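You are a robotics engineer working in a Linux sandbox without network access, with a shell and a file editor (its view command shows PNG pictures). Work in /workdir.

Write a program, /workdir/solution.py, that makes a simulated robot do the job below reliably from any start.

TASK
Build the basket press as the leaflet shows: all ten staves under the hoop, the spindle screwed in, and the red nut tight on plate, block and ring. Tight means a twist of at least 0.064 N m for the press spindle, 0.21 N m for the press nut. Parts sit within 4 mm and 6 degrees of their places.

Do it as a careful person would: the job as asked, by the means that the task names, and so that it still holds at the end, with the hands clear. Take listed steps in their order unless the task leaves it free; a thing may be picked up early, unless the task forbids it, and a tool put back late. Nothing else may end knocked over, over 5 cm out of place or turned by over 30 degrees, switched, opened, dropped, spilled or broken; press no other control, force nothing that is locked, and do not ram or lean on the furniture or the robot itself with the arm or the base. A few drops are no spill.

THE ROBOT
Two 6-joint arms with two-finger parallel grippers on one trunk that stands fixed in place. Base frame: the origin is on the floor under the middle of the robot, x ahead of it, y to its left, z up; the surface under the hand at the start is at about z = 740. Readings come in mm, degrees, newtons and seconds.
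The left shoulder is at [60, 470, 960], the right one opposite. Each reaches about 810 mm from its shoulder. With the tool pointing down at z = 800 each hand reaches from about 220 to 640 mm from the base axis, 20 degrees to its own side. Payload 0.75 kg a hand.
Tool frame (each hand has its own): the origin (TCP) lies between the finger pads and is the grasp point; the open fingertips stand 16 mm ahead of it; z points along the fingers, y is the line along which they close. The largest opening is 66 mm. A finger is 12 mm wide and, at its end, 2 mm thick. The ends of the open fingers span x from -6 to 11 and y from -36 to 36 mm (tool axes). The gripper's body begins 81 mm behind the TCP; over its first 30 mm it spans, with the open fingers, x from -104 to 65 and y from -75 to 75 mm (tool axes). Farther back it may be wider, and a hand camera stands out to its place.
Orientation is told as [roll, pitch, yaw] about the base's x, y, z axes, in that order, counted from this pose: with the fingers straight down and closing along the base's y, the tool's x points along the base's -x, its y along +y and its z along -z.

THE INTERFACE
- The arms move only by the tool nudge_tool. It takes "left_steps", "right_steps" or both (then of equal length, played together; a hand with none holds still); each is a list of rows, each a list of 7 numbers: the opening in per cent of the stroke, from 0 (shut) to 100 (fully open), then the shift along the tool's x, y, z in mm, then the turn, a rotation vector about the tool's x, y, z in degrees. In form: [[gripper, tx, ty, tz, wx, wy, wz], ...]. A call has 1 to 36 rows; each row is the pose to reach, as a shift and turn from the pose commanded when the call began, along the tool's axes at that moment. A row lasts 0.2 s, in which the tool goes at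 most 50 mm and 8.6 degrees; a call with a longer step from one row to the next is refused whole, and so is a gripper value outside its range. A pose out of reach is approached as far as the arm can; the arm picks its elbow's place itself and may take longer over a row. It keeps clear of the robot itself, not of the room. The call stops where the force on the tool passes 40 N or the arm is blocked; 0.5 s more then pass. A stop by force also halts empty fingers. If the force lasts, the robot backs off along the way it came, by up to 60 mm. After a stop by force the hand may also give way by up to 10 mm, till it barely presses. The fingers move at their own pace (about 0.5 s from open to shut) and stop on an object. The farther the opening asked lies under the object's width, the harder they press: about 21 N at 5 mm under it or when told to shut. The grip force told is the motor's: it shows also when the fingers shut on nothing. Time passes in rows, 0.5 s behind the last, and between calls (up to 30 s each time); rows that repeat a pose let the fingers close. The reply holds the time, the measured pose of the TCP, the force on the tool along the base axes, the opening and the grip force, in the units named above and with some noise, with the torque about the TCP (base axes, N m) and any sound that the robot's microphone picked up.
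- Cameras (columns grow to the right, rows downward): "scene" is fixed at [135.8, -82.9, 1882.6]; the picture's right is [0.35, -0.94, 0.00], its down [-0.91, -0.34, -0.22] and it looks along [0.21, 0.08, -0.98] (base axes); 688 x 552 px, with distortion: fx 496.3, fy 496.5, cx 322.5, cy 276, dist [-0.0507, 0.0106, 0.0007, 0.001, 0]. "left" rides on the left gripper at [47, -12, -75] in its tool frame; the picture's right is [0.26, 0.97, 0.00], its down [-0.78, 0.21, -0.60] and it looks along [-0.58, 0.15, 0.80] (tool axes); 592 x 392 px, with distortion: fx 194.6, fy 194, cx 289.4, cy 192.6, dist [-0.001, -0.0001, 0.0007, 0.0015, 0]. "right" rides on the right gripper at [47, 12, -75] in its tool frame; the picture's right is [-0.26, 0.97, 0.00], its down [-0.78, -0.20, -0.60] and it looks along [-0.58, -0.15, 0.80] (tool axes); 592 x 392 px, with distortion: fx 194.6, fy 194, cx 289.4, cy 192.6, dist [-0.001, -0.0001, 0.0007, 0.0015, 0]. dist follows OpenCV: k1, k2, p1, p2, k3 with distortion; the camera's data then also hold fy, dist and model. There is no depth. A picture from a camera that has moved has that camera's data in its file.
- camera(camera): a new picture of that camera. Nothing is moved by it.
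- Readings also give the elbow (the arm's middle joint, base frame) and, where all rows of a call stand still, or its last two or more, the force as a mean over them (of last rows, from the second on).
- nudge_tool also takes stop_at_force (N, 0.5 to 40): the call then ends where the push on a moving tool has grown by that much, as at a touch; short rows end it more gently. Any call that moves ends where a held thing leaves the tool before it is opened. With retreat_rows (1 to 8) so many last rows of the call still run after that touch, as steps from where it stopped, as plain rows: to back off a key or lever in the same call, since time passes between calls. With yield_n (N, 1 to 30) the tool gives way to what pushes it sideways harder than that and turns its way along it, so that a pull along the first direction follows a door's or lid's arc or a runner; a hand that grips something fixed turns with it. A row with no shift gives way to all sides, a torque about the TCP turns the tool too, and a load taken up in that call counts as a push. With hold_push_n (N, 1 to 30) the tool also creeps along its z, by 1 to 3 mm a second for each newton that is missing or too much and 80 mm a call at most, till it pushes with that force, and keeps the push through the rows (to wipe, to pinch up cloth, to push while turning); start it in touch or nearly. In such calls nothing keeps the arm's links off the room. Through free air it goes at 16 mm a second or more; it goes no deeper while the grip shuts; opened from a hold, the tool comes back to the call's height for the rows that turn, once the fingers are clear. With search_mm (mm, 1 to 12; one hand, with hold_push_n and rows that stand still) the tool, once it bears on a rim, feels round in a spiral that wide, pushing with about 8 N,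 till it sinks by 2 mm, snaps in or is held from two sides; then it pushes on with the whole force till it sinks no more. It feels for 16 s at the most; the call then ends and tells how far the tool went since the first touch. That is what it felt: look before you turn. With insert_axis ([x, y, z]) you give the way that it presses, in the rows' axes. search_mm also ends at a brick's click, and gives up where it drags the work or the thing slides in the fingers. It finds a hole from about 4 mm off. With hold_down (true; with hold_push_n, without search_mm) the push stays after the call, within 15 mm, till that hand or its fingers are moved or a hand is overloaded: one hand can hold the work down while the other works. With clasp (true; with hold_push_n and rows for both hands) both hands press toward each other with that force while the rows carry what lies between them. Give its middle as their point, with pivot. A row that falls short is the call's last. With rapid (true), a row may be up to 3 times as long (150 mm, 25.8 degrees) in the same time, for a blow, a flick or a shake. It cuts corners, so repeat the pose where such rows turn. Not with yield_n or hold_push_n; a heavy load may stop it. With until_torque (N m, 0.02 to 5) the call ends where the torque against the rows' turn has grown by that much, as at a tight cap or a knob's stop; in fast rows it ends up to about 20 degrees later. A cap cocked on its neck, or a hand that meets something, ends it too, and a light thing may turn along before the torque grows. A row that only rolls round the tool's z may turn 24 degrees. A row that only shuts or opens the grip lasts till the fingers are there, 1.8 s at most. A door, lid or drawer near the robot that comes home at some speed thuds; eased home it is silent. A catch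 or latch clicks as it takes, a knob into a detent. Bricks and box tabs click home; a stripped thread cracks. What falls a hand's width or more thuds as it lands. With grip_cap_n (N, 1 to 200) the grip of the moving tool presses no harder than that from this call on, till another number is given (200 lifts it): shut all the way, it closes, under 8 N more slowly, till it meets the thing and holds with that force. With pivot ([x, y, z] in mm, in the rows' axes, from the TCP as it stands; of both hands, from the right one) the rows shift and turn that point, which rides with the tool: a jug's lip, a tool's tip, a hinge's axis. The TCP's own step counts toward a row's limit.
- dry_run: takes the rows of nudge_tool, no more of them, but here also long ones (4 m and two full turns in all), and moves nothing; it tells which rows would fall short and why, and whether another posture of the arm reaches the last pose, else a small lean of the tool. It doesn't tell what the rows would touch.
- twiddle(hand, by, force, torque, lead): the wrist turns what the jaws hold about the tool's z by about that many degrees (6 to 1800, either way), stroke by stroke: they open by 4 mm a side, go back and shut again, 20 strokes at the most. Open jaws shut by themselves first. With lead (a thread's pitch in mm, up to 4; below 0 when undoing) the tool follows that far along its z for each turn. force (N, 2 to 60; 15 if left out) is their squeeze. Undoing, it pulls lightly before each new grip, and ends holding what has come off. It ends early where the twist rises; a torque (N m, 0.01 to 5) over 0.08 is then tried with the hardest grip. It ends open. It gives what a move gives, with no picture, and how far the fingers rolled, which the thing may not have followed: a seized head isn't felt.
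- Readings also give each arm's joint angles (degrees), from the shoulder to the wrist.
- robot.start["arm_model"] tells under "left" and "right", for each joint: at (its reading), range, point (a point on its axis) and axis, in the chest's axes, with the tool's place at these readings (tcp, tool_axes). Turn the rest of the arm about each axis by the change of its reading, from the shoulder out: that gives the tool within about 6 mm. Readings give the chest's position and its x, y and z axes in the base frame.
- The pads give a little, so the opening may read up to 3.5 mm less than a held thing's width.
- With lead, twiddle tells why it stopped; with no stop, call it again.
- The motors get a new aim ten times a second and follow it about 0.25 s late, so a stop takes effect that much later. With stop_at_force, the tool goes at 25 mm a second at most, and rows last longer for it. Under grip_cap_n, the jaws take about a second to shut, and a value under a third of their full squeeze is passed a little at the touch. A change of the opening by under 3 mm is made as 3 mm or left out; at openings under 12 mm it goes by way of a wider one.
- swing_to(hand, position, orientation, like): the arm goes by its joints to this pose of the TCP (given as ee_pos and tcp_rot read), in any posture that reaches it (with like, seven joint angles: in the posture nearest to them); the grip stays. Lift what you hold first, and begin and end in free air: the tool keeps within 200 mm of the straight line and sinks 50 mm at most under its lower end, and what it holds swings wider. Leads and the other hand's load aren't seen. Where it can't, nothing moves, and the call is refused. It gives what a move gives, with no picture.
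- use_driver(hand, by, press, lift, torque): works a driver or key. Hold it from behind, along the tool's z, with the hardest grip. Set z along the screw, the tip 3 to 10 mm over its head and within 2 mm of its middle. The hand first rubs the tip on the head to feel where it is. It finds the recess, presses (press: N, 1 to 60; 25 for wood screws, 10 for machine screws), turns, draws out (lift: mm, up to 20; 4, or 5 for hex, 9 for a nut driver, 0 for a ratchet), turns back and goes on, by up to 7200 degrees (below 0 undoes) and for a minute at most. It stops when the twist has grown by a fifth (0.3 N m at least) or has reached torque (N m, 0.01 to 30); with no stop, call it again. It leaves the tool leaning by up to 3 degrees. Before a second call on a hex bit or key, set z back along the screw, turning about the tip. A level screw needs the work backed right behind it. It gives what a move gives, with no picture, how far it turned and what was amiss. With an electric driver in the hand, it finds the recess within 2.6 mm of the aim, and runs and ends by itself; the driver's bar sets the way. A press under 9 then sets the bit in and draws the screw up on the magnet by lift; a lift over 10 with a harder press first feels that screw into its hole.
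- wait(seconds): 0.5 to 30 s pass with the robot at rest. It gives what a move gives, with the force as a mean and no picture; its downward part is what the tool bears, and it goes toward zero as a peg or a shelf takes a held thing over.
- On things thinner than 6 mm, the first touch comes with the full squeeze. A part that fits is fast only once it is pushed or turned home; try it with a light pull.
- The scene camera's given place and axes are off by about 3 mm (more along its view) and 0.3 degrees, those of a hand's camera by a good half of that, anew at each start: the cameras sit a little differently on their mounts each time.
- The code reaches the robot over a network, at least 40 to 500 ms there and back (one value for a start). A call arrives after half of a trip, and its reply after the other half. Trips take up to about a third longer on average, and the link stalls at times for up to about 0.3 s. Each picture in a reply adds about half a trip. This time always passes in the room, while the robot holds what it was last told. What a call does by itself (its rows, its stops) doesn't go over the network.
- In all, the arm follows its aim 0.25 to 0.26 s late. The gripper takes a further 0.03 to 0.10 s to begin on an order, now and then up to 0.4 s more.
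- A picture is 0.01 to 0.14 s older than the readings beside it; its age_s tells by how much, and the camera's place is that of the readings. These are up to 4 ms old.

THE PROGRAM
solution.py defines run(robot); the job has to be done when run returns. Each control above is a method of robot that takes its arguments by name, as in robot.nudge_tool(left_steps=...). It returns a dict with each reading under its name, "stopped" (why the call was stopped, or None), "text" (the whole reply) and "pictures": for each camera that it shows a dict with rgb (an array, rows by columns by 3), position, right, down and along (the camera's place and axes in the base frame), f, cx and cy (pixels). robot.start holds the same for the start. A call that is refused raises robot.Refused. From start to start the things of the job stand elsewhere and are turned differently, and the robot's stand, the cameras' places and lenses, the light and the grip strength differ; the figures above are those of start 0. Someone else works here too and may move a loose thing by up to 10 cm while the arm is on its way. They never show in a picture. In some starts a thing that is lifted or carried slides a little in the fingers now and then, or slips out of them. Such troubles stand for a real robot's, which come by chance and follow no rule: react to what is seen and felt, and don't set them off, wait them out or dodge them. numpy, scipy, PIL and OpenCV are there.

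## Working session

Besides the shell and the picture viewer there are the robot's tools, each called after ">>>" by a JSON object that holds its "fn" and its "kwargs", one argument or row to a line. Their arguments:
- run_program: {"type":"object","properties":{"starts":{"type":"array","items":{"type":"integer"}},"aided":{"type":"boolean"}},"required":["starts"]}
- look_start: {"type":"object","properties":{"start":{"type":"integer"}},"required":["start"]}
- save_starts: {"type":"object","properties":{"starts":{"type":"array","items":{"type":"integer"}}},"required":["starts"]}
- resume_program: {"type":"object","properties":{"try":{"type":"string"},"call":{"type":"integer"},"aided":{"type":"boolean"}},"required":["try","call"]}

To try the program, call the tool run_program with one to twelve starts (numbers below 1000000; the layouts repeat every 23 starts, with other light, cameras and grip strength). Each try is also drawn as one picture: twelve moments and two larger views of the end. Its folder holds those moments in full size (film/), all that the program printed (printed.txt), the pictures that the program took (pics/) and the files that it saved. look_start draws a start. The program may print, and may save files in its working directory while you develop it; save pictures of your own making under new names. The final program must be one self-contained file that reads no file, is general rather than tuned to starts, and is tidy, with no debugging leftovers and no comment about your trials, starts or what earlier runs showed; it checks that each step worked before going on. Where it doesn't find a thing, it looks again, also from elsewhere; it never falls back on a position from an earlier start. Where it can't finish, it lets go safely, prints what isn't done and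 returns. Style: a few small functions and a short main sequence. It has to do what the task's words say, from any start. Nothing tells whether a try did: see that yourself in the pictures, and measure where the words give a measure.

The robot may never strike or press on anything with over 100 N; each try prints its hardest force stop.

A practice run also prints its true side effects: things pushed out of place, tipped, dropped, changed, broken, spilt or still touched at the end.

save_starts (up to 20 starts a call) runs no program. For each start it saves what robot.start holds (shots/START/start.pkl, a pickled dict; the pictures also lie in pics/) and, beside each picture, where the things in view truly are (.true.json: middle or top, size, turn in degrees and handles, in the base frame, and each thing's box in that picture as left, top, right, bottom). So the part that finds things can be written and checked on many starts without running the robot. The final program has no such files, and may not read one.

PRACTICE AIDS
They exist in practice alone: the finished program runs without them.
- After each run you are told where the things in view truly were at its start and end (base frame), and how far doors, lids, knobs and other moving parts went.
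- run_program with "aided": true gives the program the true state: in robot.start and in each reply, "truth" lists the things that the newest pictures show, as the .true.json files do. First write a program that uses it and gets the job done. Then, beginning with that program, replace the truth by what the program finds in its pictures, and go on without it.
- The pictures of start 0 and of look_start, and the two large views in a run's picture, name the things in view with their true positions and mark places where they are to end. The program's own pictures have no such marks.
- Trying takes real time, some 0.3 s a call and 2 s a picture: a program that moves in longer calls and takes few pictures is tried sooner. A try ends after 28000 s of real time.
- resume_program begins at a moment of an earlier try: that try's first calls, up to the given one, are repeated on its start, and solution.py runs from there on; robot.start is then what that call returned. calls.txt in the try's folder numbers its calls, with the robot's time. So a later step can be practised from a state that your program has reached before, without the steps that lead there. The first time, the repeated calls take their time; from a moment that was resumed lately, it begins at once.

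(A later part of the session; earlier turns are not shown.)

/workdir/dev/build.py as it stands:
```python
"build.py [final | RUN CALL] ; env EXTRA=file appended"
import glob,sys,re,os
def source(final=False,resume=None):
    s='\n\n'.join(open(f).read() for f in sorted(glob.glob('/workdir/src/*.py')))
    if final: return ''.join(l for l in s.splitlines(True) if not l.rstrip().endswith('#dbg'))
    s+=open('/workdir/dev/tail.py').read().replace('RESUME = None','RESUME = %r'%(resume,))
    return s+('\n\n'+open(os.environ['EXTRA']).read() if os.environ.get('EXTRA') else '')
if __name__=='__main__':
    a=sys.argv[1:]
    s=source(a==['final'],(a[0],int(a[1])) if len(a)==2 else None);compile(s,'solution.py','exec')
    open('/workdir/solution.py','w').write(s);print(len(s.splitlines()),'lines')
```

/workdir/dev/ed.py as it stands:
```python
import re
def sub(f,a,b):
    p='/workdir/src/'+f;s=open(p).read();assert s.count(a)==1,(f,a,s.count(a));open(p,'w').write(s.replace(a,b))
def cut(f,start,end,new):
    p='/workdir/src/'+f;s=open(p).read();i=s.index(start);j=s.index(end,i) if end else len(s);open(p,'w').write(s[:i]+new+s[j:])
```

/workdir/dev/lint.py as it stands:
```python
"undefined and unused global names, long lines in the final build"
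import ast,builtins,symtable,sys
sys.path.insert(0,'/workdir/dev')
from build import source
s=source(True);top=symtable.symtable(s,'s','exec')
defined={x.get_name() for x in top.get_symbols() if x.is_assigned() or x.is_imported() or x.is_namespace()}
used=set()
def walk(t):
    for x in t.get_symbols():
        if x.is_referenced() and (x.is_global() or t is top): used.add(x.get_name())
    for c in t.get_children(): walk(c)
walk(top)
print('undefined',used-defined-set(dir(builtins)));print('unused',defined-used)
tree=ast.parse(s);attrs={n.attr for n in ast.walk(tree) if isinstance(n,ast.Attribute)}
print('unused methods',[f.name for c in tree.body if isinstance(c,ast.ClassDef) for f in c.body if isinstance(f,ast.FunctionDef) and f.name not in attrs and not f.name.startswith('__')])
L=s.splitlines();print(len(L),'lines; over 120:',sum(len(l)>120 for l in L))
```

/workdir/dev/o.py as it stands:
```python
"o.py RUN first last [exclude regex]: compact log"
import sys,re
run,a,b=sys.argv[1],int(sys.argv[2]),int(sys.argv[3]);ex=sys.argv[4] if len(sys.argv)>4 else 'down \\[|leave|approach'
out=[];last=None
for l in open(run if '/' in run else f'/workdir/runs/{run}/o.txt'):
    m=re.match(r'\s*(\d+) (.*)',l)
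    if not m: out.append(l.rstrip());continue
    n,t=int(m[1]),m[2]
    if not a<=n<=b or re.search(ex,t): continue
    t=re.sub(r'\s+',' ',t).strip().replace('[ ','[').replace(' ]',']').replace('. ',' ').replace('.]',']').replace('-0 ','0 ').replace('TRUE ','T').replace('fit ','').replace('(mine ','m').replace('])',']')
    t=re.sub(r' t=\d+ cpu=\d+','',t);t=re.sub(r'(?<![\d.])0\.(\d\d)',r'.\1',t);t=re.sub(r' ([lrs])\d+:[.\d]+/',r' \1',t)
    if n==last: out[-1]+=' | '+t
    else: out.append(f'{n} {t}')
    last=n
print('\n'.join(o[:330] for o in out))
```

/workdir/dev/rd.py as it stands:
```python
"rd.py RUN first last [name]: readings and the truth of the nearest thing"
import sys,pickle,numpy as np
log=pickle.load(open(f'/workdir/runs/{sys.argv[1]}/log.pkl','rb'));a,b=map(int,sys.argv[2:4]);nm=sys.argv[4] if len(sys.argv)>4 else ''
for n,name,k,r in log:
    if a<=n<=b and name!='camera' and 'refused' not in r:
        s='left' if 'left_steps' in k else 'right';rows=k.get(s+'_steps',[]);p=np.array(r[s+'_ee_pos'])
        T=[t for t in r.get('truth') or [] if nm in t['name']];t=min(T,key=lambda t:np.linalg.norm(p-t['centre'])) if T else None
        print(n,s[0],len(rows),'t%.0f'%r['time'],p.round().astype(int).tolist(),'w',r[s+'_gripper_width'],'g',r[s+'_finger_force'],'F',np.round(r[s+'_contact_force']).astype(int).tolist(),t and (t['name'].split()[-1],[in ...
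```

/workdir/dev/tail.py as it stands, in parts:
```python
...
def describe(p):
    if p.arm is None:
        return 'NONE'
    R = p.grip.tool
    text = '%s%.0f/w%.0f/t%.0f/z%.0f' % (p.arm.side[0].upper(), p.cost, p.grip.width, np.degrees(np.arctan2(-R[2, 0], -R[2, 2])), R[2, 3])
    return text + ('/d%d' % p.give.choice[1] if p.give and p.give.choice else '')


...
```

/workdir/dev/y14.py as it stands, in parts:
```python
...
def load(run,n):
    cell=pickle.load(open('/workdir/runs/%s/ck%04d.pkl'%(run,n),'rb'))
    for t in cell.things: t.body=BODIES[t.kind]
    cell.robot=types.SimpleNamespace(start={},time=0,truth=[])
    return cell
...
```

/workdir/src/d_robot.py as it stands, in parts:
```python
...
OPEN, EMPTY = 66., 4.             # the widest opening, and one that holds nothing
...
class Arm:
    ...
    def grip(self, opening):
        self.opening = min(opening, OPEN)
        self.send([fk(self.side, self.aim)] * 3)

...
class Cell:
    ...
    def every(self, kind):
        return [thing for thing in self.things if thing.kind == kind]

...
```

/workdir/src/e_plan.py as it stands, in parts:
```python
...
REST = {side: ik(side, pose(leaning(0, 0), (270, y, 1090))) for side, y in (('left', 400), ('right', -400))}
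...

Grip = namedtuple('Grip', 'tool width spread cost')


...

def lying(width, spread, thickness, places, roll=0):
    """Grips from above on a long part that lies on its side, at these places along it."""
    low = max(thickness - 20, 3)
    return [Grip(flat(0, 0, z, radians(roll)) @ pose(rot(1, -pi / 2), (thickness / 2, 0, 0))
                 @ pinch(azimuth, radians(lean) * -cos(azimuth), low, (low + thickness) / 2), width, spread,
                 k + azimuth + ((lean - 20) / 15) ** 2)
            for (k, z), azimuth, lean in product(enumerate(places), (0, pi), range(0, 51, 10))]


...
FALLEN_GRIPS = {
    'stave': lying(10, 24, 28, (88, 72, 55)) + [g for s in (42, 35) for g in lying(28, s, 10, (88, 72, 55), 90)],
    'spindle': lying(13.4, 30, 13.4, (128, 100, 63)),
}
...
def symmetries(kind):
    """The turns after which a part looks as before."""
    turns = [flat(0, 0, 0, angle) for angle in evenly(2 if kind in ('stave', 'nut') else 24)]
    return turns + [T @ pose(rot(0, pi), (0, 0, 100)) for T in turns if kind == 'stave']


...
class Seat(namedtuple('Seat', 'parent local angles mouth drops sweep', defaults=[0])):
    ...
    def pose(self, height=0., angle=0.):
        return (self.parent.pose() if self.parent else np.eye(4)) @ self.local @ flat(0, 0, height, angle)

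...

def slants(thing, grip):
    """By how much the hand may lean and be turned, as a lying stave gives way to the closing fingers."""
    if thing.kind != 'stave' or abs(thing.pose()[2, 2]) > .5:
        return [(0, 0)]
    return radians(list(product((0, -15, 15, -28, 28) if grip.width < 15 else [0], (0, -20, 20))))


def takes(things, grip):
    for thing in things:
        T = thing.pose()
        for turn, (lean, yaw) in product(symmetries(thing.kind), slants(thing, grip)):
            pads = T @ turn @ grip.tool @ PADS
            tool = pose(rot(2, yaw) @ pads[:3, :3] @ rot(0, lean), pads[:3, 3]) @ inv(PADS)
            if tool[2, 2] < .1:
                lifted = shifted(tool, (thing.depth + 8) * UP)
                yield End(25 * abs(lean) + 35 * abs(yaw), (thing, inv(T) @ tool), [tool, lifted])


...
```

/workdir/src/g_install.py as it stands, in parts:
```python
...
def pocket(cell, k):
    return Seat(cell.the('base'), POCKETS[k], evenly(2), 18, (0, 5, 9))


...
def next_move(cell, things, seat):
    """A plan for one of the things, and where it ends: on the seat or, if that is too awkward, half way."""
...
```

>>> {"fn": "run_program", "kwargs": {
  "starts": [24,27,35],
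  "aided": true
}}

```text
start 24: the program ran to its end; ended at 2194 s after 843 calls; force stops 1, the hardest at 49 N; side effects: none; picture: runs/051_start24/film.png
truly, at the start (base frame, mm): oak stave middle [462.0, 387.0, 800.0], turned -60.0 degrees; oak stave middle [483.0, 350.0, 800.0], turned -60.0 degrees; oak stave middle [503.0, 314.0, 800.0], turned -60.0 degrees; oak stave middle [524.0, 277.0, 800.0], turned -60.0 degrees; oak stave middle [545.0, 241.0, 800.0], turned -60.0 degrees; oak stave middle [532.0, 426.0, 800.0], turned -60.0 degrees; oak stave middle [552.0, 390.0, 800.0], turned -60.0 degrees; oak stave middle [573.0, 353.0, 800.0], turned -60.0 degrees; oak stave middle [594.0, 316.0, 800.0], turned -60.0 degrees; oak stave middle [614.0, 280.0, 800.0], turned -60.0 degrees; basket hoop middle [346.0, 71.0, 749.0], turned 171.0 degrees; press plate middle [565.0, -136.0, 784.0], turned 108.0 degrees; pressure block middle [615.0, -381.0, 751.0], turned -93.0 degrees; thrust ring middle [394.0, -144.0, 745.0], turned -20.0 degrees; press spindle middle [474.0, -316.0, 819.0], turned -107.0 degrees; press nut middle [361.0, 287.0, 753.0], turned 163.0 degrees
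truly, at the end (base frame, mm): oak stave middle [527.0, 90.0, 832.0], turned -162.0 degrees; oak stave middle [498.0, 69.0, 832.0], turned 54.0 degrees; oak stave middle [610.0, 267.0, 790.0], turned 115.0 degrees; oak stave middle [592.0, 1.0, 832.0], turned -126.0 degrees; oak stave middle [591.0, 69.0, 832.0], turned -54.0 degrees; oak stave middle [664.0, 428.0, 745.0], turned -62.0 degrees; oak stave middle [534.0, 321.0, 755.0], turned -155.0 degrees; oak stave middle [563.0, -20.0, 832.0], turned -162.0 degrees; oak stave middle [563.0, 91.0, 832.0], turned -18.0 degrees; oak stave middle [603.0, 35.0, 832.0], turned -90.0 degrees; basket hoop middle [346.0, 71.0, 749.0], turned 171.0 degrees; press plate middle [565.0, -136.0, 784.0], turned 108.0 degrees; pressure block middle [615.0, -381.0, 751.0], turned -93.0 degrees; thrust ring middle [394.0, -144.0, 745.0], turned -20.0 degrees; press spindle middle [474.0, -316.0, 819.0], turned -107.0 degrees; press nut middle [361.0, 287.0, 753.0], turned 163.0 degrees
Trouble with the first five staves: the stave slipped from the fingers.
Trouble with the first five staves: the stave slipped from the fingers.
Trouble with the other five staves: stopped in row 4 (left hand): the force on the tool passed its limit at 49 N (the readings are from after the stop); the commanded pose is now the measured one.
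Trouble with the other five staves: the stave slipped from the fingers.
Trouble with the other five staves: the stave slipped from the fingers.
Trouble with the other five staves: the stave slipped from the fingers.
Trouble with the other five staves: the stave slipped from the fingers.
Trouble with the other five staves: the stave is not where it was.
Trouble with the other five staves: the stave is not where it was.
Trouble with the other five staves: the stave is not where it was.
Not done: the other five staves

start 27: the program ran to its end; ended at 2479 s after 867 calls; force stops 0; side effects: none; picture: runs/051_start27/film.png
truly, at the start (base frame, mm): oak stave middle [410.0, 440.0, 800.0], turned -88.0 degrees; oak stave middle [411.0, 398.0, 800.0], turned -88.0 degrees; oak stave middle [413.0, 356.0, 800.0], turned -88.0 degrees; oak stave middle [414.0, 314.0, 800.0], turned -88.0 degrees; oak stave middle [415.0, 272.0, 800.0], turned -88.0 degrees; oak stave middle [490.0, 443.0, 800.0], turned -88.0 degrees; oak stave middle [491.0, 401.0, 800.0], turned -88.0 degrees; oak stave middle [493.0, 359.0, 800.0], turned -88.0 degrees; oak stave middle [494.0, 317.0, 800.0], turned -88.0 degrees; oak stave middle [495.0, 275.0, 800.0], turned -88.0 degrees; basket hoop middle [481.0, -135.0, 749.0], turned -89.0 degrees; press plate middle [627.0, -36.0, 784.0], turned -89.0 degrees; thrust ring middle [373.0, -147.0, 745.0], turned 3.0 degrees; press spindle middle [567.0, -308.0, 819.0], turned -81.0 degrees; press nut middle [347.0, 102.0, 753.0], turned -96.0 degrees; pressure gauge middle [468.0, 570.0, 790.0], turned -90.0 degrees
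truly, at the end (base frame, mm): oak stave middle [564.0, 29.0, 832.0], turned -162.0 degrees; oak stave middle [467.0, 204.0, 745.0], turned -88.0 degrees; oak stave middle [527.0, 31.0, 832.0], turned 162.0 degrees; oak stave middle [592.0, 119.0, 832.0], turned 127.0 degrees; oak stave middle [498.0, 51.0, 832.0], turned 126.0 degrees; oak stave middle [591.0, 51.0, 832.0], turned -126.0 degrees; oak stave middle [600.0, 85.0, 832.0], turned -90.0 degrees; basket hoop middle [481.0, -135.0, 749.0], turned -89.0 degrees; press plate middle [627.0, -36.0, 784.0], turned -89.0 degrees; pressure block middle [459.0, -299.0, 751.0], turned -10.0 degrees; thrust ring middle [373.0, -147.0, 745.0], turned 3.0 degrees; press spindle middle [567.0, -308.0, 819.0], turned -81.0 degrees; press nut middle [347.0, 102.0, 753.0], turned -95.0 degrees; stave holder middle [436.0, 363.0, 754.0], turned -86.0 degrees; pressure gauge middle [468.0, 570.0, 790.0], turned -90.0 degrees; sight glass middle [545.0, 570.0, 787.0], turned -90.0 degrees
Trouble with the other five staves: the stave slipped from the fingers.
Trouble with the other five staves: the stave slipped from the fingers.
Trouble with the other five staves: the stave is not where it was.
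Trouble with the other five staves: the stave slipped from the fingers.
Trouble with the other five staves: the stave slipped from the fingers.
Trouble with the other five staves: neither hand can bring the stave to its place.
Trouble with the other five staves: the fingers missed the stave.
Trouble with the other five staves: the fingers missed the stave.
Trouble with the other five staves: the fingers missed the stave.
Trouble with the other five staves: the stave is not where it was.
Trouble with the other five staves: the fingers missed the stave.
Not done: the other five staves

start 35: the program ran to its end; ended at 2362 s after 1018 calls; force stops 0; side effects: none; picture: runs/051_start35/film.png
truly, at the start (base frame, mm): oak stave middle [484.0, 328.0, 800.0], turned -89.0 degrees; oak stave middle [485.0, 286.0, 800.0], turned -89.0 degrees; oak stave middle [486.0, 244.0, 800.0], turned -89.0 degrees; oak stave middle [487.0, 202.0, 800.0], turned -89.0 degrees; oak stave middle [488.0, 160.0, 800.0], turned -89.0 degrees; oak stave middle [564.0, 330.0, 800.0], turned -89.0 degrees; oak stave middle [565.0, 288.0, 800.0], turned -89.0 degrees; oak stave middle [566.0, 246.0, 800.0], turned -89.0 degrees; oak stave middle [567.0, 204.0, 800.0], turned -89.0 degrees; oak stave middle [568.0, 162.0, 800.0], turned -89.0 degrees; basket hoop middle [320.0, -114.0, 749.0], turned -176.0 degrees; press plate middle [552.0, -146.0, 784.0], turned 179.0 degrees; pressure block middle [688.0, -343.0, 751.0], turned -124.0 degrees; thrust ring middle [541.0, -275.0, 745.0], turned 160.0 degrees; press spindle middle [447.0, -354.0, 819.0], turned -94.0 degrees; press nut middle [368.0, 256.0, 753.0], turned 110.0 degrees
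truly, at the end (base frame, mm): oak stave middle [498.0, 19.0, 832.0], turned -126.0 degrees; oak stave middle [602.0, -15.0, 832.0], turned -91.0 degrees; oak stave middle [527.0, -70.0, 832.0], turned 162.0 degrees; oak stave middle [563.0, -70.0, 832.0], turned -162.0 degrees; oak stave middle [592.0, -50.0, 832.0], turned -126.0 degrees; oak stave middle [487.0, -15.0, 832.0], turned -90.0 degrees; oak stave middle [527.0, 39.0, 832.0], turned 18.0 degrees; oak stave middle [499.0, -49.0, 832.0], turned 126.0 degrees; oak stave middle [591.0, 18.0, 832.0], turned -54.0 degrees; oak stave middle [563.0, 40.0, 832.0], turned -18.0 degrees; basket hoop middle [320.0, -114.0, 749.0], turned -176.0 degrees; press plate middle [552.0, -146.0, 784.0], turned 179.0 degrees; pressure block middle [688.0, -343.0, 751.0], turned -124.0 degrees; thrust ring middle [541.0, -275.0, 745.0], turned 160.0 degrees; press spindle middle [447.0, -354.0, 819.0], turned -94.0 degrees; press nut middle [347.0, 260.0, 753.0], turned 174.0 degrees
Trouble with the first five staves: the stave slipped from the fingers.
Trouble with the other five staves: the stave slipped from the fingers.
Trouble with the other five staves: the stave slipped from the fingers.
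Trouble with the other five staves: the stave is not where it was.
Trouble with the other five staves: the stave slipped from the fingers.
Trouble with the other five staves: neither hand can bring the stave to its place.
The press is built.
```

```bash
cd /workdir; for s in 24 27 35; do echo == $s; grep -E "SLANT|INJECT|TROUBLE|searched|shove |gripped|in hand|shown" runs/051_start$s/o.txt | awk '/SLANT/{p=($3>1)} /SLANT/&&!p{next} (/gripped|in hand|shown/)&&!p{next} {print}' | sed 's/  */ /g; s/t=[0-9]* cpu.*//' | cut -c1-135; done
```

```text
== 24
 169 INJECT stave [623.6 329. 961.5] 0.0
 169 TROUBLE the stave slipped from the fingers 
 187 searched 0.34 rack [614. 279.4 800.1] [ 0. -0. 1.] TRUE [589. 317. 800.] yaw -60 tilt 0 (mine [ 25. -37.6 0.1])
 202 searched 0.31 rack [613.8 278.9 800.2] [ 0. -0. 1.] TRUE [589. 317. 800.] yaw -60 tilt 0 (mine [ 24.8 -38.1 0.2])
 264 INJECT stave [549.7 353.9 967.3] 0.0
 264 TROUBLE the stave slipped from the fingers 
 284 searched 0.64 None [549.4 300.5 754.8] [-0. -1. 0.] TRUE [544. 303. 755.] yaw -159 tilt 90 (mine [ 5.4 -2.5 -0.2])
 301 searched 0.62 None [546.7 303.3 752.1] [-0. -1. -0.2] TRUE [544. 303. 755.] yaw -159 tilt 90 (mine [ 2.7 0.3 -2.9])
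 360 TROUBLE stopped in row 4 (left hand): the force on the tool passed its limit at 49 N (the readings are from after the stop); the c
 458 INJECT stave [564.2 353.4 862.8] 0.0
 458 TROUBLE the stave slipped from the fingers 
 475 searched 0.85 rack [564.1 354.1 800.1] [0. 0. 1.] TRUE [559. 356. 800.] yaw -61 tilt 0 (mine [ 5.1 -1.9 0.1])
 621 INJECT stave [521.8 239.8 913.6] 0.0
 621 TROUBLE the stave slipped from the fingers 
 643 searched 0.69 None [581.7 230.5 754.6] [-0. -1. -0.2] TRUE [579. 232. 756.] yaw -158 tilt 103 (mine [ 2.7 -1.5 -1.4])
 643 SLANT 20.000000000000007 [-0. -1. -0.2] TRUE [579. 232. 756.] yaw -158 tilt 103 (mine [ 2.7 -1.5 -1.4])
 657 gripped 27.0 miss [-0.5 0.2 0.7] [0.9 0.3 0.5]
 660 in hand [ 2.5 0.2 -1.4 1.1 0.1 -0.5] TRUE [580. 229. 795.] yaw -177 tilt 103 (mine [ 3.8 -1.1 2.6])
 665 shown [ 2.5 0.2 0.1 0.5 0.5 -0.8] TRUE [380. 3. 886.] yaw 108 tilt 180 (mine [ 3.5 -0.8 -1. ])
 705 INJECT stave [591.8 279.1 927.3] 0.0
 705 TROUBLE the stave slipped from the fingers 
 726 searched 0.81 rack [605.5 287.5 800.2] [ 0. -0. 1.] TRUE [603. 289. 800.] yaw 122 tilt 180 (mine [ 2.5 -1.5 0.2])
 741 INJECT stave [559.7 97.9 991.4] 0.0
 741 TROUBLE the stave slipped from the fingers 
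 761 searched 0.79 None [548.9 197. 745. ] [ 0. -1. -0.] TRUE [547. 198. 745.] yaw -81 tilt 90 (mine [ 1.9 -1. -0. ])
 761 SLANT 20.000000000000004 [ 0. -1. -0.] TRUE [547. 198. 745.] yaw -81 tilt 90 (mine [ 1.9 -1. -0. ])
 773 gripped 26.8 miss [-0.2 -0.5 -0.5] [ 0.6 -0.8 0.7]
 778 in hand [ 1.8 0.4 -0.5 1.6 0.1 -0.6] TRUE [566. 232. 825.] yaw -60 tilt 90 (mine [ 1.9 -2.2 1.8])
 783 shown [ 2.1 0.6 2.3 1.3 0.2 -1. ] TRUE [380. -2. 899.] yaw 107 tilt 179 (mine [ 3.2 -0.9 -1.7])
 825 TROUBLE the stave is not where it was 
 833 TROUBLE the stave is not where it was 
 841 TROUBLE the stave is not where it was 
== 27
 249 INJECT stave [476.5 232.1 960.6] 0.0
 249 TROUBLE the stave slipped from the fingers 
 269 searched 0.71 None [278.1 302.2 744.9] [-0. -1. 0.] TRUE [278. 305. 745.] yaw -99 tilt 90 (mine [ 0.1 -2.8 -0.1])
 269 SLANT 20.0 [-0. -1. 0.] TRUE [278. 305. 745.] yaw -99 tilt 90 (mine [ 0.1 -2.8 -0.1])
 280 gripped 27.0 miss [-0.1 -0.4 -0.2] [-1.1 -0.5 -0.4]
 283 in hand [ 5.5 0.1 1.2 0.5 -0.7 -1. ] TRUE [263. 292. 774.] yaw -118 tilt 92 (mine [ 2.7 -3.1 0.6])
 287 shown [ 3.9 0.3 3.3 0.4 0.1 -1.1] TRUE [385. 2. 887.] yaw -74 tilt 1 (mine [-1.2 -3.8 -0.5])
 390 INJECT stave [508. 214.8 963. ] 0.0
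 390 TROUBLE the stave slipped from the fingers 
 408 searched 0.73 None [596. 282.4 744.8] [ 0. -1. -0.] TRUE [597. 287. 745.] yaw 82 tilt 90 (mine [-1. -4.6 -0.2])
 408 SLANT 20.0 [ 0. -1. -0.] TRUE [597. 287. 745.] yaw 82 tilt 90 (mine [-1. -4.6 -0.2])
 415 TROUBLE the stave is not where it was 
 420 SLANT 20.0 [ 0. -1. 0.] TRUE [597. 287. 745.] yaw 82 tilt 90 (mine [-1. -4.4 0.9])
 432 gripped 26.8 miss [-0.1 0.1 0.6] [-0.7 -0. -0.2]
 435 in hand [-2. 0.2 1.2 0. -0.7 0.1] TRUE [599. 301. 783.] yaw 102 tilt 91 (mine [ 5.6 -8.6 0.7])
 440 shown [-1.8 -0.3 1.3 -0.2 -0.8 0.5] TRUE [383. 0. 891.] yaw -75 tilt 180 (mine [-1.3 -2.5 -0.4])
 516 INJECT stave [ 480.3 132.4 1007.6] 0.0
 516 TROUBLE the stave slipped from the fingers 
 536 searched 0.56 None [392.6 292.6 744.8] [-0. -1. -0.] TRUE [399. 403. 800.] yaw -88 tilt 0 (mine [ -6.4 -110.4 -55.2])
 555 searched 0.62 None [562.3 197. 753.8] [-1. 0. 0.] TRUE [564. 203. 754.] yaw 98 tilt 90 (mine [-1.7 -6. -0.2])
 555 SLANT 15.000000000000002 [-1. 0. 0.] TRUE [564. 203. 754.] yaw 98 tilt 90 (mine [-1.7 -6. -0.2])
 566 gripped 8.9 miss [ 0.5 -0. -0.5] [0.1 0.3 0.3]
 570 in hand [ 0.2 -0.2 -2.7 0.2 1.9 -0.1] TRUE [553. 234. 779.] yaw 92 tilt 91 (mine [-1.4 -6.3 2.4])
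 576 shown [-0.7 -0.2 -2.5 0.2 1.1 -0.1] TRUE [380. 2. 884.] yaw 61 tilt 1 (mine [ 0.7 -2.4 -0.8])
 618 INJECT stave [445.3 95.9 986.2] 0.0
 618 TROUBLE the stave slipped from the fingers 
 637 searched 0.47 None [431.2 41.2 744.8] [ 0. -1. -0.] TRUE [440. 70. 745.] yaw -17 tilt 90 (mine [ -8.8 -28.8 -0.2])
 653 searched 0.43 base [485.3 80.6 832.6] [ 0. -0. 1.] TRUE [499. 119. 832.] yaw 54 tilt 1 (mine [-13.7 -38.4 0.6])
 691 TROUBLE neither hand can bring the stave to its place 
 709 searched 0.84 None [438.6 66.3 744.9] [ 0. -1. 0.] TRUE [440. 70. 745.] yaw -17 tilt 90 (mine [-1.4 -3.7 -0.1])
 709 shove right [438.6 66.3 744.9] [425.9 -2.4 762.2] [ 0.5 0.4 -0.8] [-10.9 75.2 0. ] 
 727 shove left [436.3 129.8 745.4] [409. 69.5 760.7] [ 0.2 -0.2 -0.9] [15.8 74.3 0. ] 
 747 SLANT 20.0 [ 0. -1. -0.] TRUE [465. 183. 745.] yaw -33 tilt 90 (mine [-0.6 -3.5 0.6])
 760 TROUBLE the fingers missed the stave 
 784 searched 0.80 None [455.3 177.6 745. ] [-0. -1. 0.] TRUE [456. 182. 745.] yaw -60 tilt 90 (mine [-0.7 -4.4 0. ])
 784 SLANT 20.000000000000004 [-0. -1. 0.] TRUE [456. 182. 745.] yaw -60 tilt 90 (mine [-0.7 -4.4 0. ])
 797 TROUBLE the fingers missed the stave 
 822 searched 0.80 None [460.7 190.3 745. ] [ 0. -1. -0.] TRUE [462. 195. 745.] yaw -74 tilt 90 (mine [-1.3 -4.7 -0. ])
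 822 SLANT 20.000000000000004 [ 0. -1. -0.] TRUE [462. 195. 745.] yaw -74 tilt 90 (mine [-1.3 -4.7 -0. ])
 834 TROUBLE the fingers missed the stave 
 840 SLANT 20.000000000000007 [ 0. -1. 0.] TRUE [467. 202. 745.] yaw -86 tilt 90 (mine [-2.3 -5.2 0.4])
 845 TROUBLE the stave is not where it was 
 850 SLANT 20.000000000000004 [ 0. -1. 0.] TRUE [467. 202. 745.] yaw -86 tilt 90 (mine [-0.1 -4.6 0.5])
 863 TROUBLE the fingers missed the stave 
== 35
 58 INJECT stave [497.6 261.3 992.1] 0.0
 58 TROUBLE the stave slipped from the fingers 
 79 searched 0.76 None [418.4 236.2 754.9] [ 0.9 -0.4 0. ] TRUE [409. 239. 755.] yaw -29 tilt 90 (mine [ 9.4 -2.8 -0.1])
 79 SLANT 14.999999999999998 [ 0.9 -0.4 0. ] TRUE [409. 239. 755.] yaw -29 tilt 90 (mine [ 9.4 -2.9 -0.1])
 92 gripped 8.8 miss [-0.4 -1.6 0.3] [-0.8 -0.6 -0.9]
 95 in hand [ 1. -0.7 -2.4 -3.8 1.2 -2.4] TRUE [428. 223. 779.] yaw -15 tilt 91 (mine [ 8.7 -1.6 2.9])
 100 shown [-0.2 -0.4 -1.7 -4. 0.8 -2.1] TRUE [372. -4. 884.] yaw -124 tilt 0 (mine [10.9 -0.4 -1.3])
 365 INJECT stave [508.9 84.7 971.4] 0.0
 365 TROUBLE the stave slipped from the fingers 
 384 searched 0.42 None [503.4 81. 779.7] [ 0. 0.7 -0.8] TRUE [527. 39. 832.] yaw 18 tilt 1 (mine [-23.6 42. -52.3])
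 400 searched 0.53 None [525.8 241.6 766.7] [-0.1 -0.9 0.5] TRUE [521. 248. 755.] yaw -10 tilt 90 (mine [ 4.8 -6.4 11.7])
 525 INJECT stave [ 463.6 48.9 1015.7] 0.0
 525 TROUBLE the stave slipped from the fingers 
 545 searched 0.80 None [427.8 123.7 745. ] [-0. -1. 0.] TRUE [418. 127. 745.] yaw -33 tilt 90 (mine [ 9.8 -3.3 0. ])
 545 SLANT 20.000000000000004 [-0. -1. 0.] TRUE [418. 127. 745.] yaw -33 tilt 90 (mine [ 9.8 -3.3 0. ])
 561 gripped 26.9 miss [-1.5 1.2 1.2] [0.1 0.7 0.1]
 564 in hand [ 4.8 -0.3 4.5 0. 0.1 -1.5] TRUE [402. 112. 769.] yaw -52 tilt 92 (mine [ 9.9 -2.5 -0. ])
 570 shown [ 5. -0.4 4.1 0. -0.4 -1.2] TRUE [368. 1. 888.] yaw -137 tilt 180 (mine [ 9.8 -2.4 0. ])
 655 TROUBLE the stave is not where it was 
 697 INJECT stave [534.3 147.4 938.5] 0.0
 697 TROUBLE the stave slipped from the fingers 
 717 searched 0.75 None [495.3 183.1 758.8] [-0. -1. -0.3] TRUE [486. 187. 759.] yaw -69 tilt 72 (mine [ 9.3 -3.9 -0.2])
 717 SLANT 20.000000000000004 [-0. -1. -0.3] TRUE [486. 187. 759.] yaw -69 tilt 72 (mine [ 9.3 -3.9 -0.2])
 729 gripped 26.9 miss [ 0.3 -0.4 -0.4] [ 0.1 -0.5 -0.2]
 732 in hand [ 4.7 0. 0.5 1.3 0.5 -0.5] TRUE [467. 188. 795.] yaw -48 tilt 72 (mine [ 9.8 -2.8 0.6])
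 736 shown [ 4.7 0.4 2.4 1.6 -0.1 -0.4] TRUE [376. 3. 886.] yaw 105 tilt 179 (mine [ 9.8 -2. -0.4])
 857 TROUBLE neither hand can bring the stave to its place 
 879 searched 0.77 None [575.3 243. 754.9] [ 0. -1. -0.] TRUE [565. 247. 755.] yaw 15 tilt 90 (mine [10.3 -4. -0.1])
 879 shove left [575.3 243. 754.9] [596.8 180.8 771. ] [ 0.2 -0.1 -1. ] [-56.1 123.9 0. ] 
 915 searched 0.79 None [543.3 368.5 752.4] [-0.1 -1. 0.1] TRUE [532. 372. 752.] yaw 2 tilt 98 (mine [11.3 -3.5 0.4])
 915 SLANT 20.000000000000004 [-0.1 -1. 0.1] TRUE [532. 372. 752.] yaw 2 tilt 98 (mine [11.3 -3.5 0.4])
 928 gripped 27.3 miss [ 0.4 1. -0.6] [-1.5 -1.7 -1.5]
 931 in hand [ 5.8 -0.1 -5.1 1.6 0.9 -1.2] TRUE [531. 360. 798.] yaw 26 tilt 97 (mine [11.1 -4.6 -0.1])
 935 shown [ 6.1 -0.1 -1.5 1.1 -0.3 -1.4] TRUE [374. 3. 882.] yaw 110 tilt 179 (mine [11.4 -1.5 -0.2])
```

```bash
cd /workdir; python3 dev/rd.py 051_start27 755 762 | cut -c1-150; python3 dev/rd.py 051_start27 793 798 | cut -c1-150;  python3 dev/o.py 051_start27 747 760 | cut -c1-250; python3 dev/o.py 051_start24 815 843 | cut -c1-220
```

```text
755 l 2 t2060 [492, 232, 766] w 41.8 g 0.2 F [-2, 2, 0] ('stave', [465, 183, 745], -33, 90) 
756 l 3 t2061 [496, 233, 765] w 41.8 g 0.1 F [-4, 2, 1] ('stave', [465, 183, 745], -33, 90) 
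757 l 2 t2062 [494, 232, 764] w 41.8 g 0.1 F [2, 0, 1] ('stave', [465, 183, 745], -33, 90) 
758 l 3 t2063 [495, 232, 759] w 41.8 g 0.1 F [-4, 2, 1] ('stave', [465, 183, 745], -33, 90) 
759 l 2 t2064 [496, 231, 760] w 41.8 g 0.1 F [-4, 2, 1] ('stave', [465, 183, 745], -33, 90) 
760 l 3 t2066 [497, 231, 760] w 0.0 g 26.4 F [-4, 1, 0] ('stave', [456, 182, 745], -60, 90) 
761 l 3 t2067 [497, 231, 760] w 10.0 g 0.1 F [-2, 0, 1] ('stave', [456, 182, 745], -60, 90) 
762 l 4 t2069 [478, 242, 801] w 10.0 g 0.1 F [4, -2, -2] ('stave', [456, 182, 745], -60, 90) 
793 l 4 t2204 [407, 158, 767] w 41.8 g 0.1 F [-3, 2, 2] ('stave', [456, 182, 745], -60, 90) 
794 l 2 t2205 [406, 158, 767] w 41.8 g 0.0 F [-2, 2, 0] ('stave', [456, 182, 745], -60, 90) 
795 l 2 t2206 [407, 156, 768] w 41.8 g 0.1 F [-3, 3, 1] ('stave', [456, 182, 745], -60, 90) 
796 l 4 t2208 [410, 156, 761] w 41.8 g 0.0 F [0, 0, 2] ('stave', [456, 182, 745], -60, 90) 
797 l 3 t2209 [409, 157, 759] w 0.0 g 24.5 F [-2, 2, 0] ('stave', [462, 195, 745], -74, 90) 
798 l 3 t2211 [410, 157, 759] w 10.0 g 0.1 F [1, 0, 2] ('stave', [462, 195, 745], -74, 90) 
747 stave 1 .22* .80* l70 | plan stave L25/w28/t90/z105/d9 to seat | SLANT 20.0 [0 -1 -0] T[465 183 745] yaw -33 tilt 90 m[-0.6 -3.5 0.6]
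750 base 18 .57* .63 l279 | stave 1 .89* l52
752 base 18 .51* .51 .58 l255 | stave 1 .85* l87
760 TROUBLE the fingers missed the stave
815 rack 1 .70* .72 l191 r235 | stave 1 .91* l77 | stave 1 .00* None | height -3.4 owed 2.4 T[607 271 795] yaw 117 tilt 177 m[4.2 -0.5 1.1]
819 rack 1 .65* .68 l175 r246 | guess stave .27* .26 | stave 1 .27* .35* .79* l73 r13 | placed [5.1 -0.3 -0.2 3 -0.3 -2.1] T[611 268 790] yaw 115 tilt 179 m[1.9 -1.6 9.3] | plan stave L3/w10/t40/z97/d0 to seat | SLANT 4.
825 rack 2 .33* .36 .37 l143 | TROUBLE the stave is not where it was
829 rack 2 .71* .71 l440 | stave 1 .65* .65 l49 | POCKET 9 | POCKET 8 | POCKET 7 | plan stave L3/w10/t40/z97/d0 to seat | SLANT 1.6004129558068881e-15 [0 0.1 1] T[610 267 790] yaw 115 tilt 180 m[2.2 -1.7 9.3]
833 rack 2 .32* .32 .36 l141 | TROUBLE the stave is not where it was
837 rack 2 .68* .69 l444 | stave 1 .65* .65 l49 | POCKET 9 | POCKET 8 | POCKET 7 | plan stave L3/w10/t40/z97/d0 to seat | SLANT 7.413108355133734e-16 [0 0.1 1] T[610 267 790] yaw 115 tilt 180 m[2.1 -2 9.3]
841 rack 2 .20* .40* .38 l144 | TROUBLE the stave is not where it was
843 END
```

```bash
cd /workdir/dev; export OMP_NUM_THREADS=1 OPENBLAS_NUM_THREADS=1; grep -h -B1 "SLANT [12][05]" ../runs/051_*/o.txt | grep -o "plan stave [^ ]*" | tr '\n' ' '; python3 - <<'E'
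from ed import *
cut('e_plan.py','def slants(thing, grip):','def takes(','')
sub('e_plan.py',"product(symmetries(thing.kind), slants(thing, grip)):","product(symmetries(thing.kind), grip.slants[:1 if abs(T[2, 2]) > .5 else None]):")
sub('e_plan.py',"Grip = namedtuple('Grip', 'tool width spread cost')\n","""# The slants are leans and turns of the hand that a lying part follows as the fingers close on it.
Grip = namedtuple('Grip', 'tool width spread cost slants', defaults=[[(0, 0)]])
""")
sub('e_plan.py',"def lying(width, spread, thickness, places, roll=0):","def lying(width, spread, thickness, places, roll=0, leans=(0,), yaws=(0,)):")
sub('e_plan.py',"    low = max(thickness - 20, 3)\n","    low, slants = max(thickness - 20, 3), radians(list(product(leans, yaws)))\n")
sub('e_plan.py',"k + azimuth + ((lean - 20) / 15) ** 2)\n","k + azimuth + ((lean - 20) / 15) ** 2, slants)\n")
sub('e_plan.py',"""    'stave': lying(10, 24, 28, (88, 72, 55)) + [g for s in (42, 35) for g in lying(28, s, 10, (88, 72, 55), 90)],
""","""    'stave': lying(10, 24, 28, (88, 72, 55), leans=(0, -15, 15, -28, 28), yaws=(0, -20, 20))
    + [g for spread in (42, 35) for g in lying(28, spread, 10, (88, 72, 55), 90, yaws=(0, -20, 20))],
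""")
E
cd ..; python3 dev/lint.py; sed -n '/^def takes/,/^def gives/p' src/e_plan.py; cd dev; cat > y25.py <<'E'
from y14 import *
import time
lib.say=lambda *a:None
cell=load('050_start104',831)
for arm in cell.arms: arm.link.q=REST[arm.side].copy();arm.opening=arm.width=OPEN
t=[t for t in cell.every('stave') if t.parent is None];t0=time.process_time()
p,end=next_move(cell,t,pocket(cell,6));print(describe(p),end.pose()[:3,3],time.process_time()-t0)
E
python3 y25.py
```

```text
plan stave L24/w28/t60/z62/d0 plan stave L19/w28/t70/z94/d0 plan stave L25/w28/t60/z95/d5 plan stave L25/w28/t-60/z89/d0 plan stave L25/w28/t-60/z89/d0 plan stave L26/w10/t90/z89/d5 plan stave L25/w28/t90/z105/d9 plan stave L26/w28/t90/z105/d9 plan stave L26/w28/t90/z105/d9 plan stave L25/w28/t90/z105/d9 plan stave L25/w28/t90/z105/d9 plan stave R23/w28/t50/z96/d0 plan stave L20/w28/t70/z94/d0 plan stave L22/w28/t60/z62/d0 undefined set()
unused {'run'}
unused methods []
2373 lines; over 120: 0
def takes(things, grip):
    for thing in things:
        T = thing.pose()
        for turn, (lean, yaw) in product(symmetries(thing.kind), grip.slants[:1 if abs(T[2, 2]) > .5 else None]):
            pads = T @ turn @ grip.tool @ PADS
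            tool = pose(rot(2, yaw) @ pads[:3, :3] @ rot(0, lean), pads[:3, 3]) @ inv(PADS)
            if tool[2, 2] < .1:
                lifted = shifted(tool, (thing.depth + 8) * UP)
                yield End(25 * abs(lean) + 35 * abs(yaw), (thing, inv(T) @ tool), [tool, lifted])


def gives(seat, grip):
L20/w10/t70/z61/d9 [489.66 176.29 748.63] 16.617166361000002
```

```bash
cd /workdir; cp -r src /tmp/src_bak_11; python3 dev/build.py; grep -c "SLANT\|INJECT" solution.py
```

```text
2534 lines
0
```

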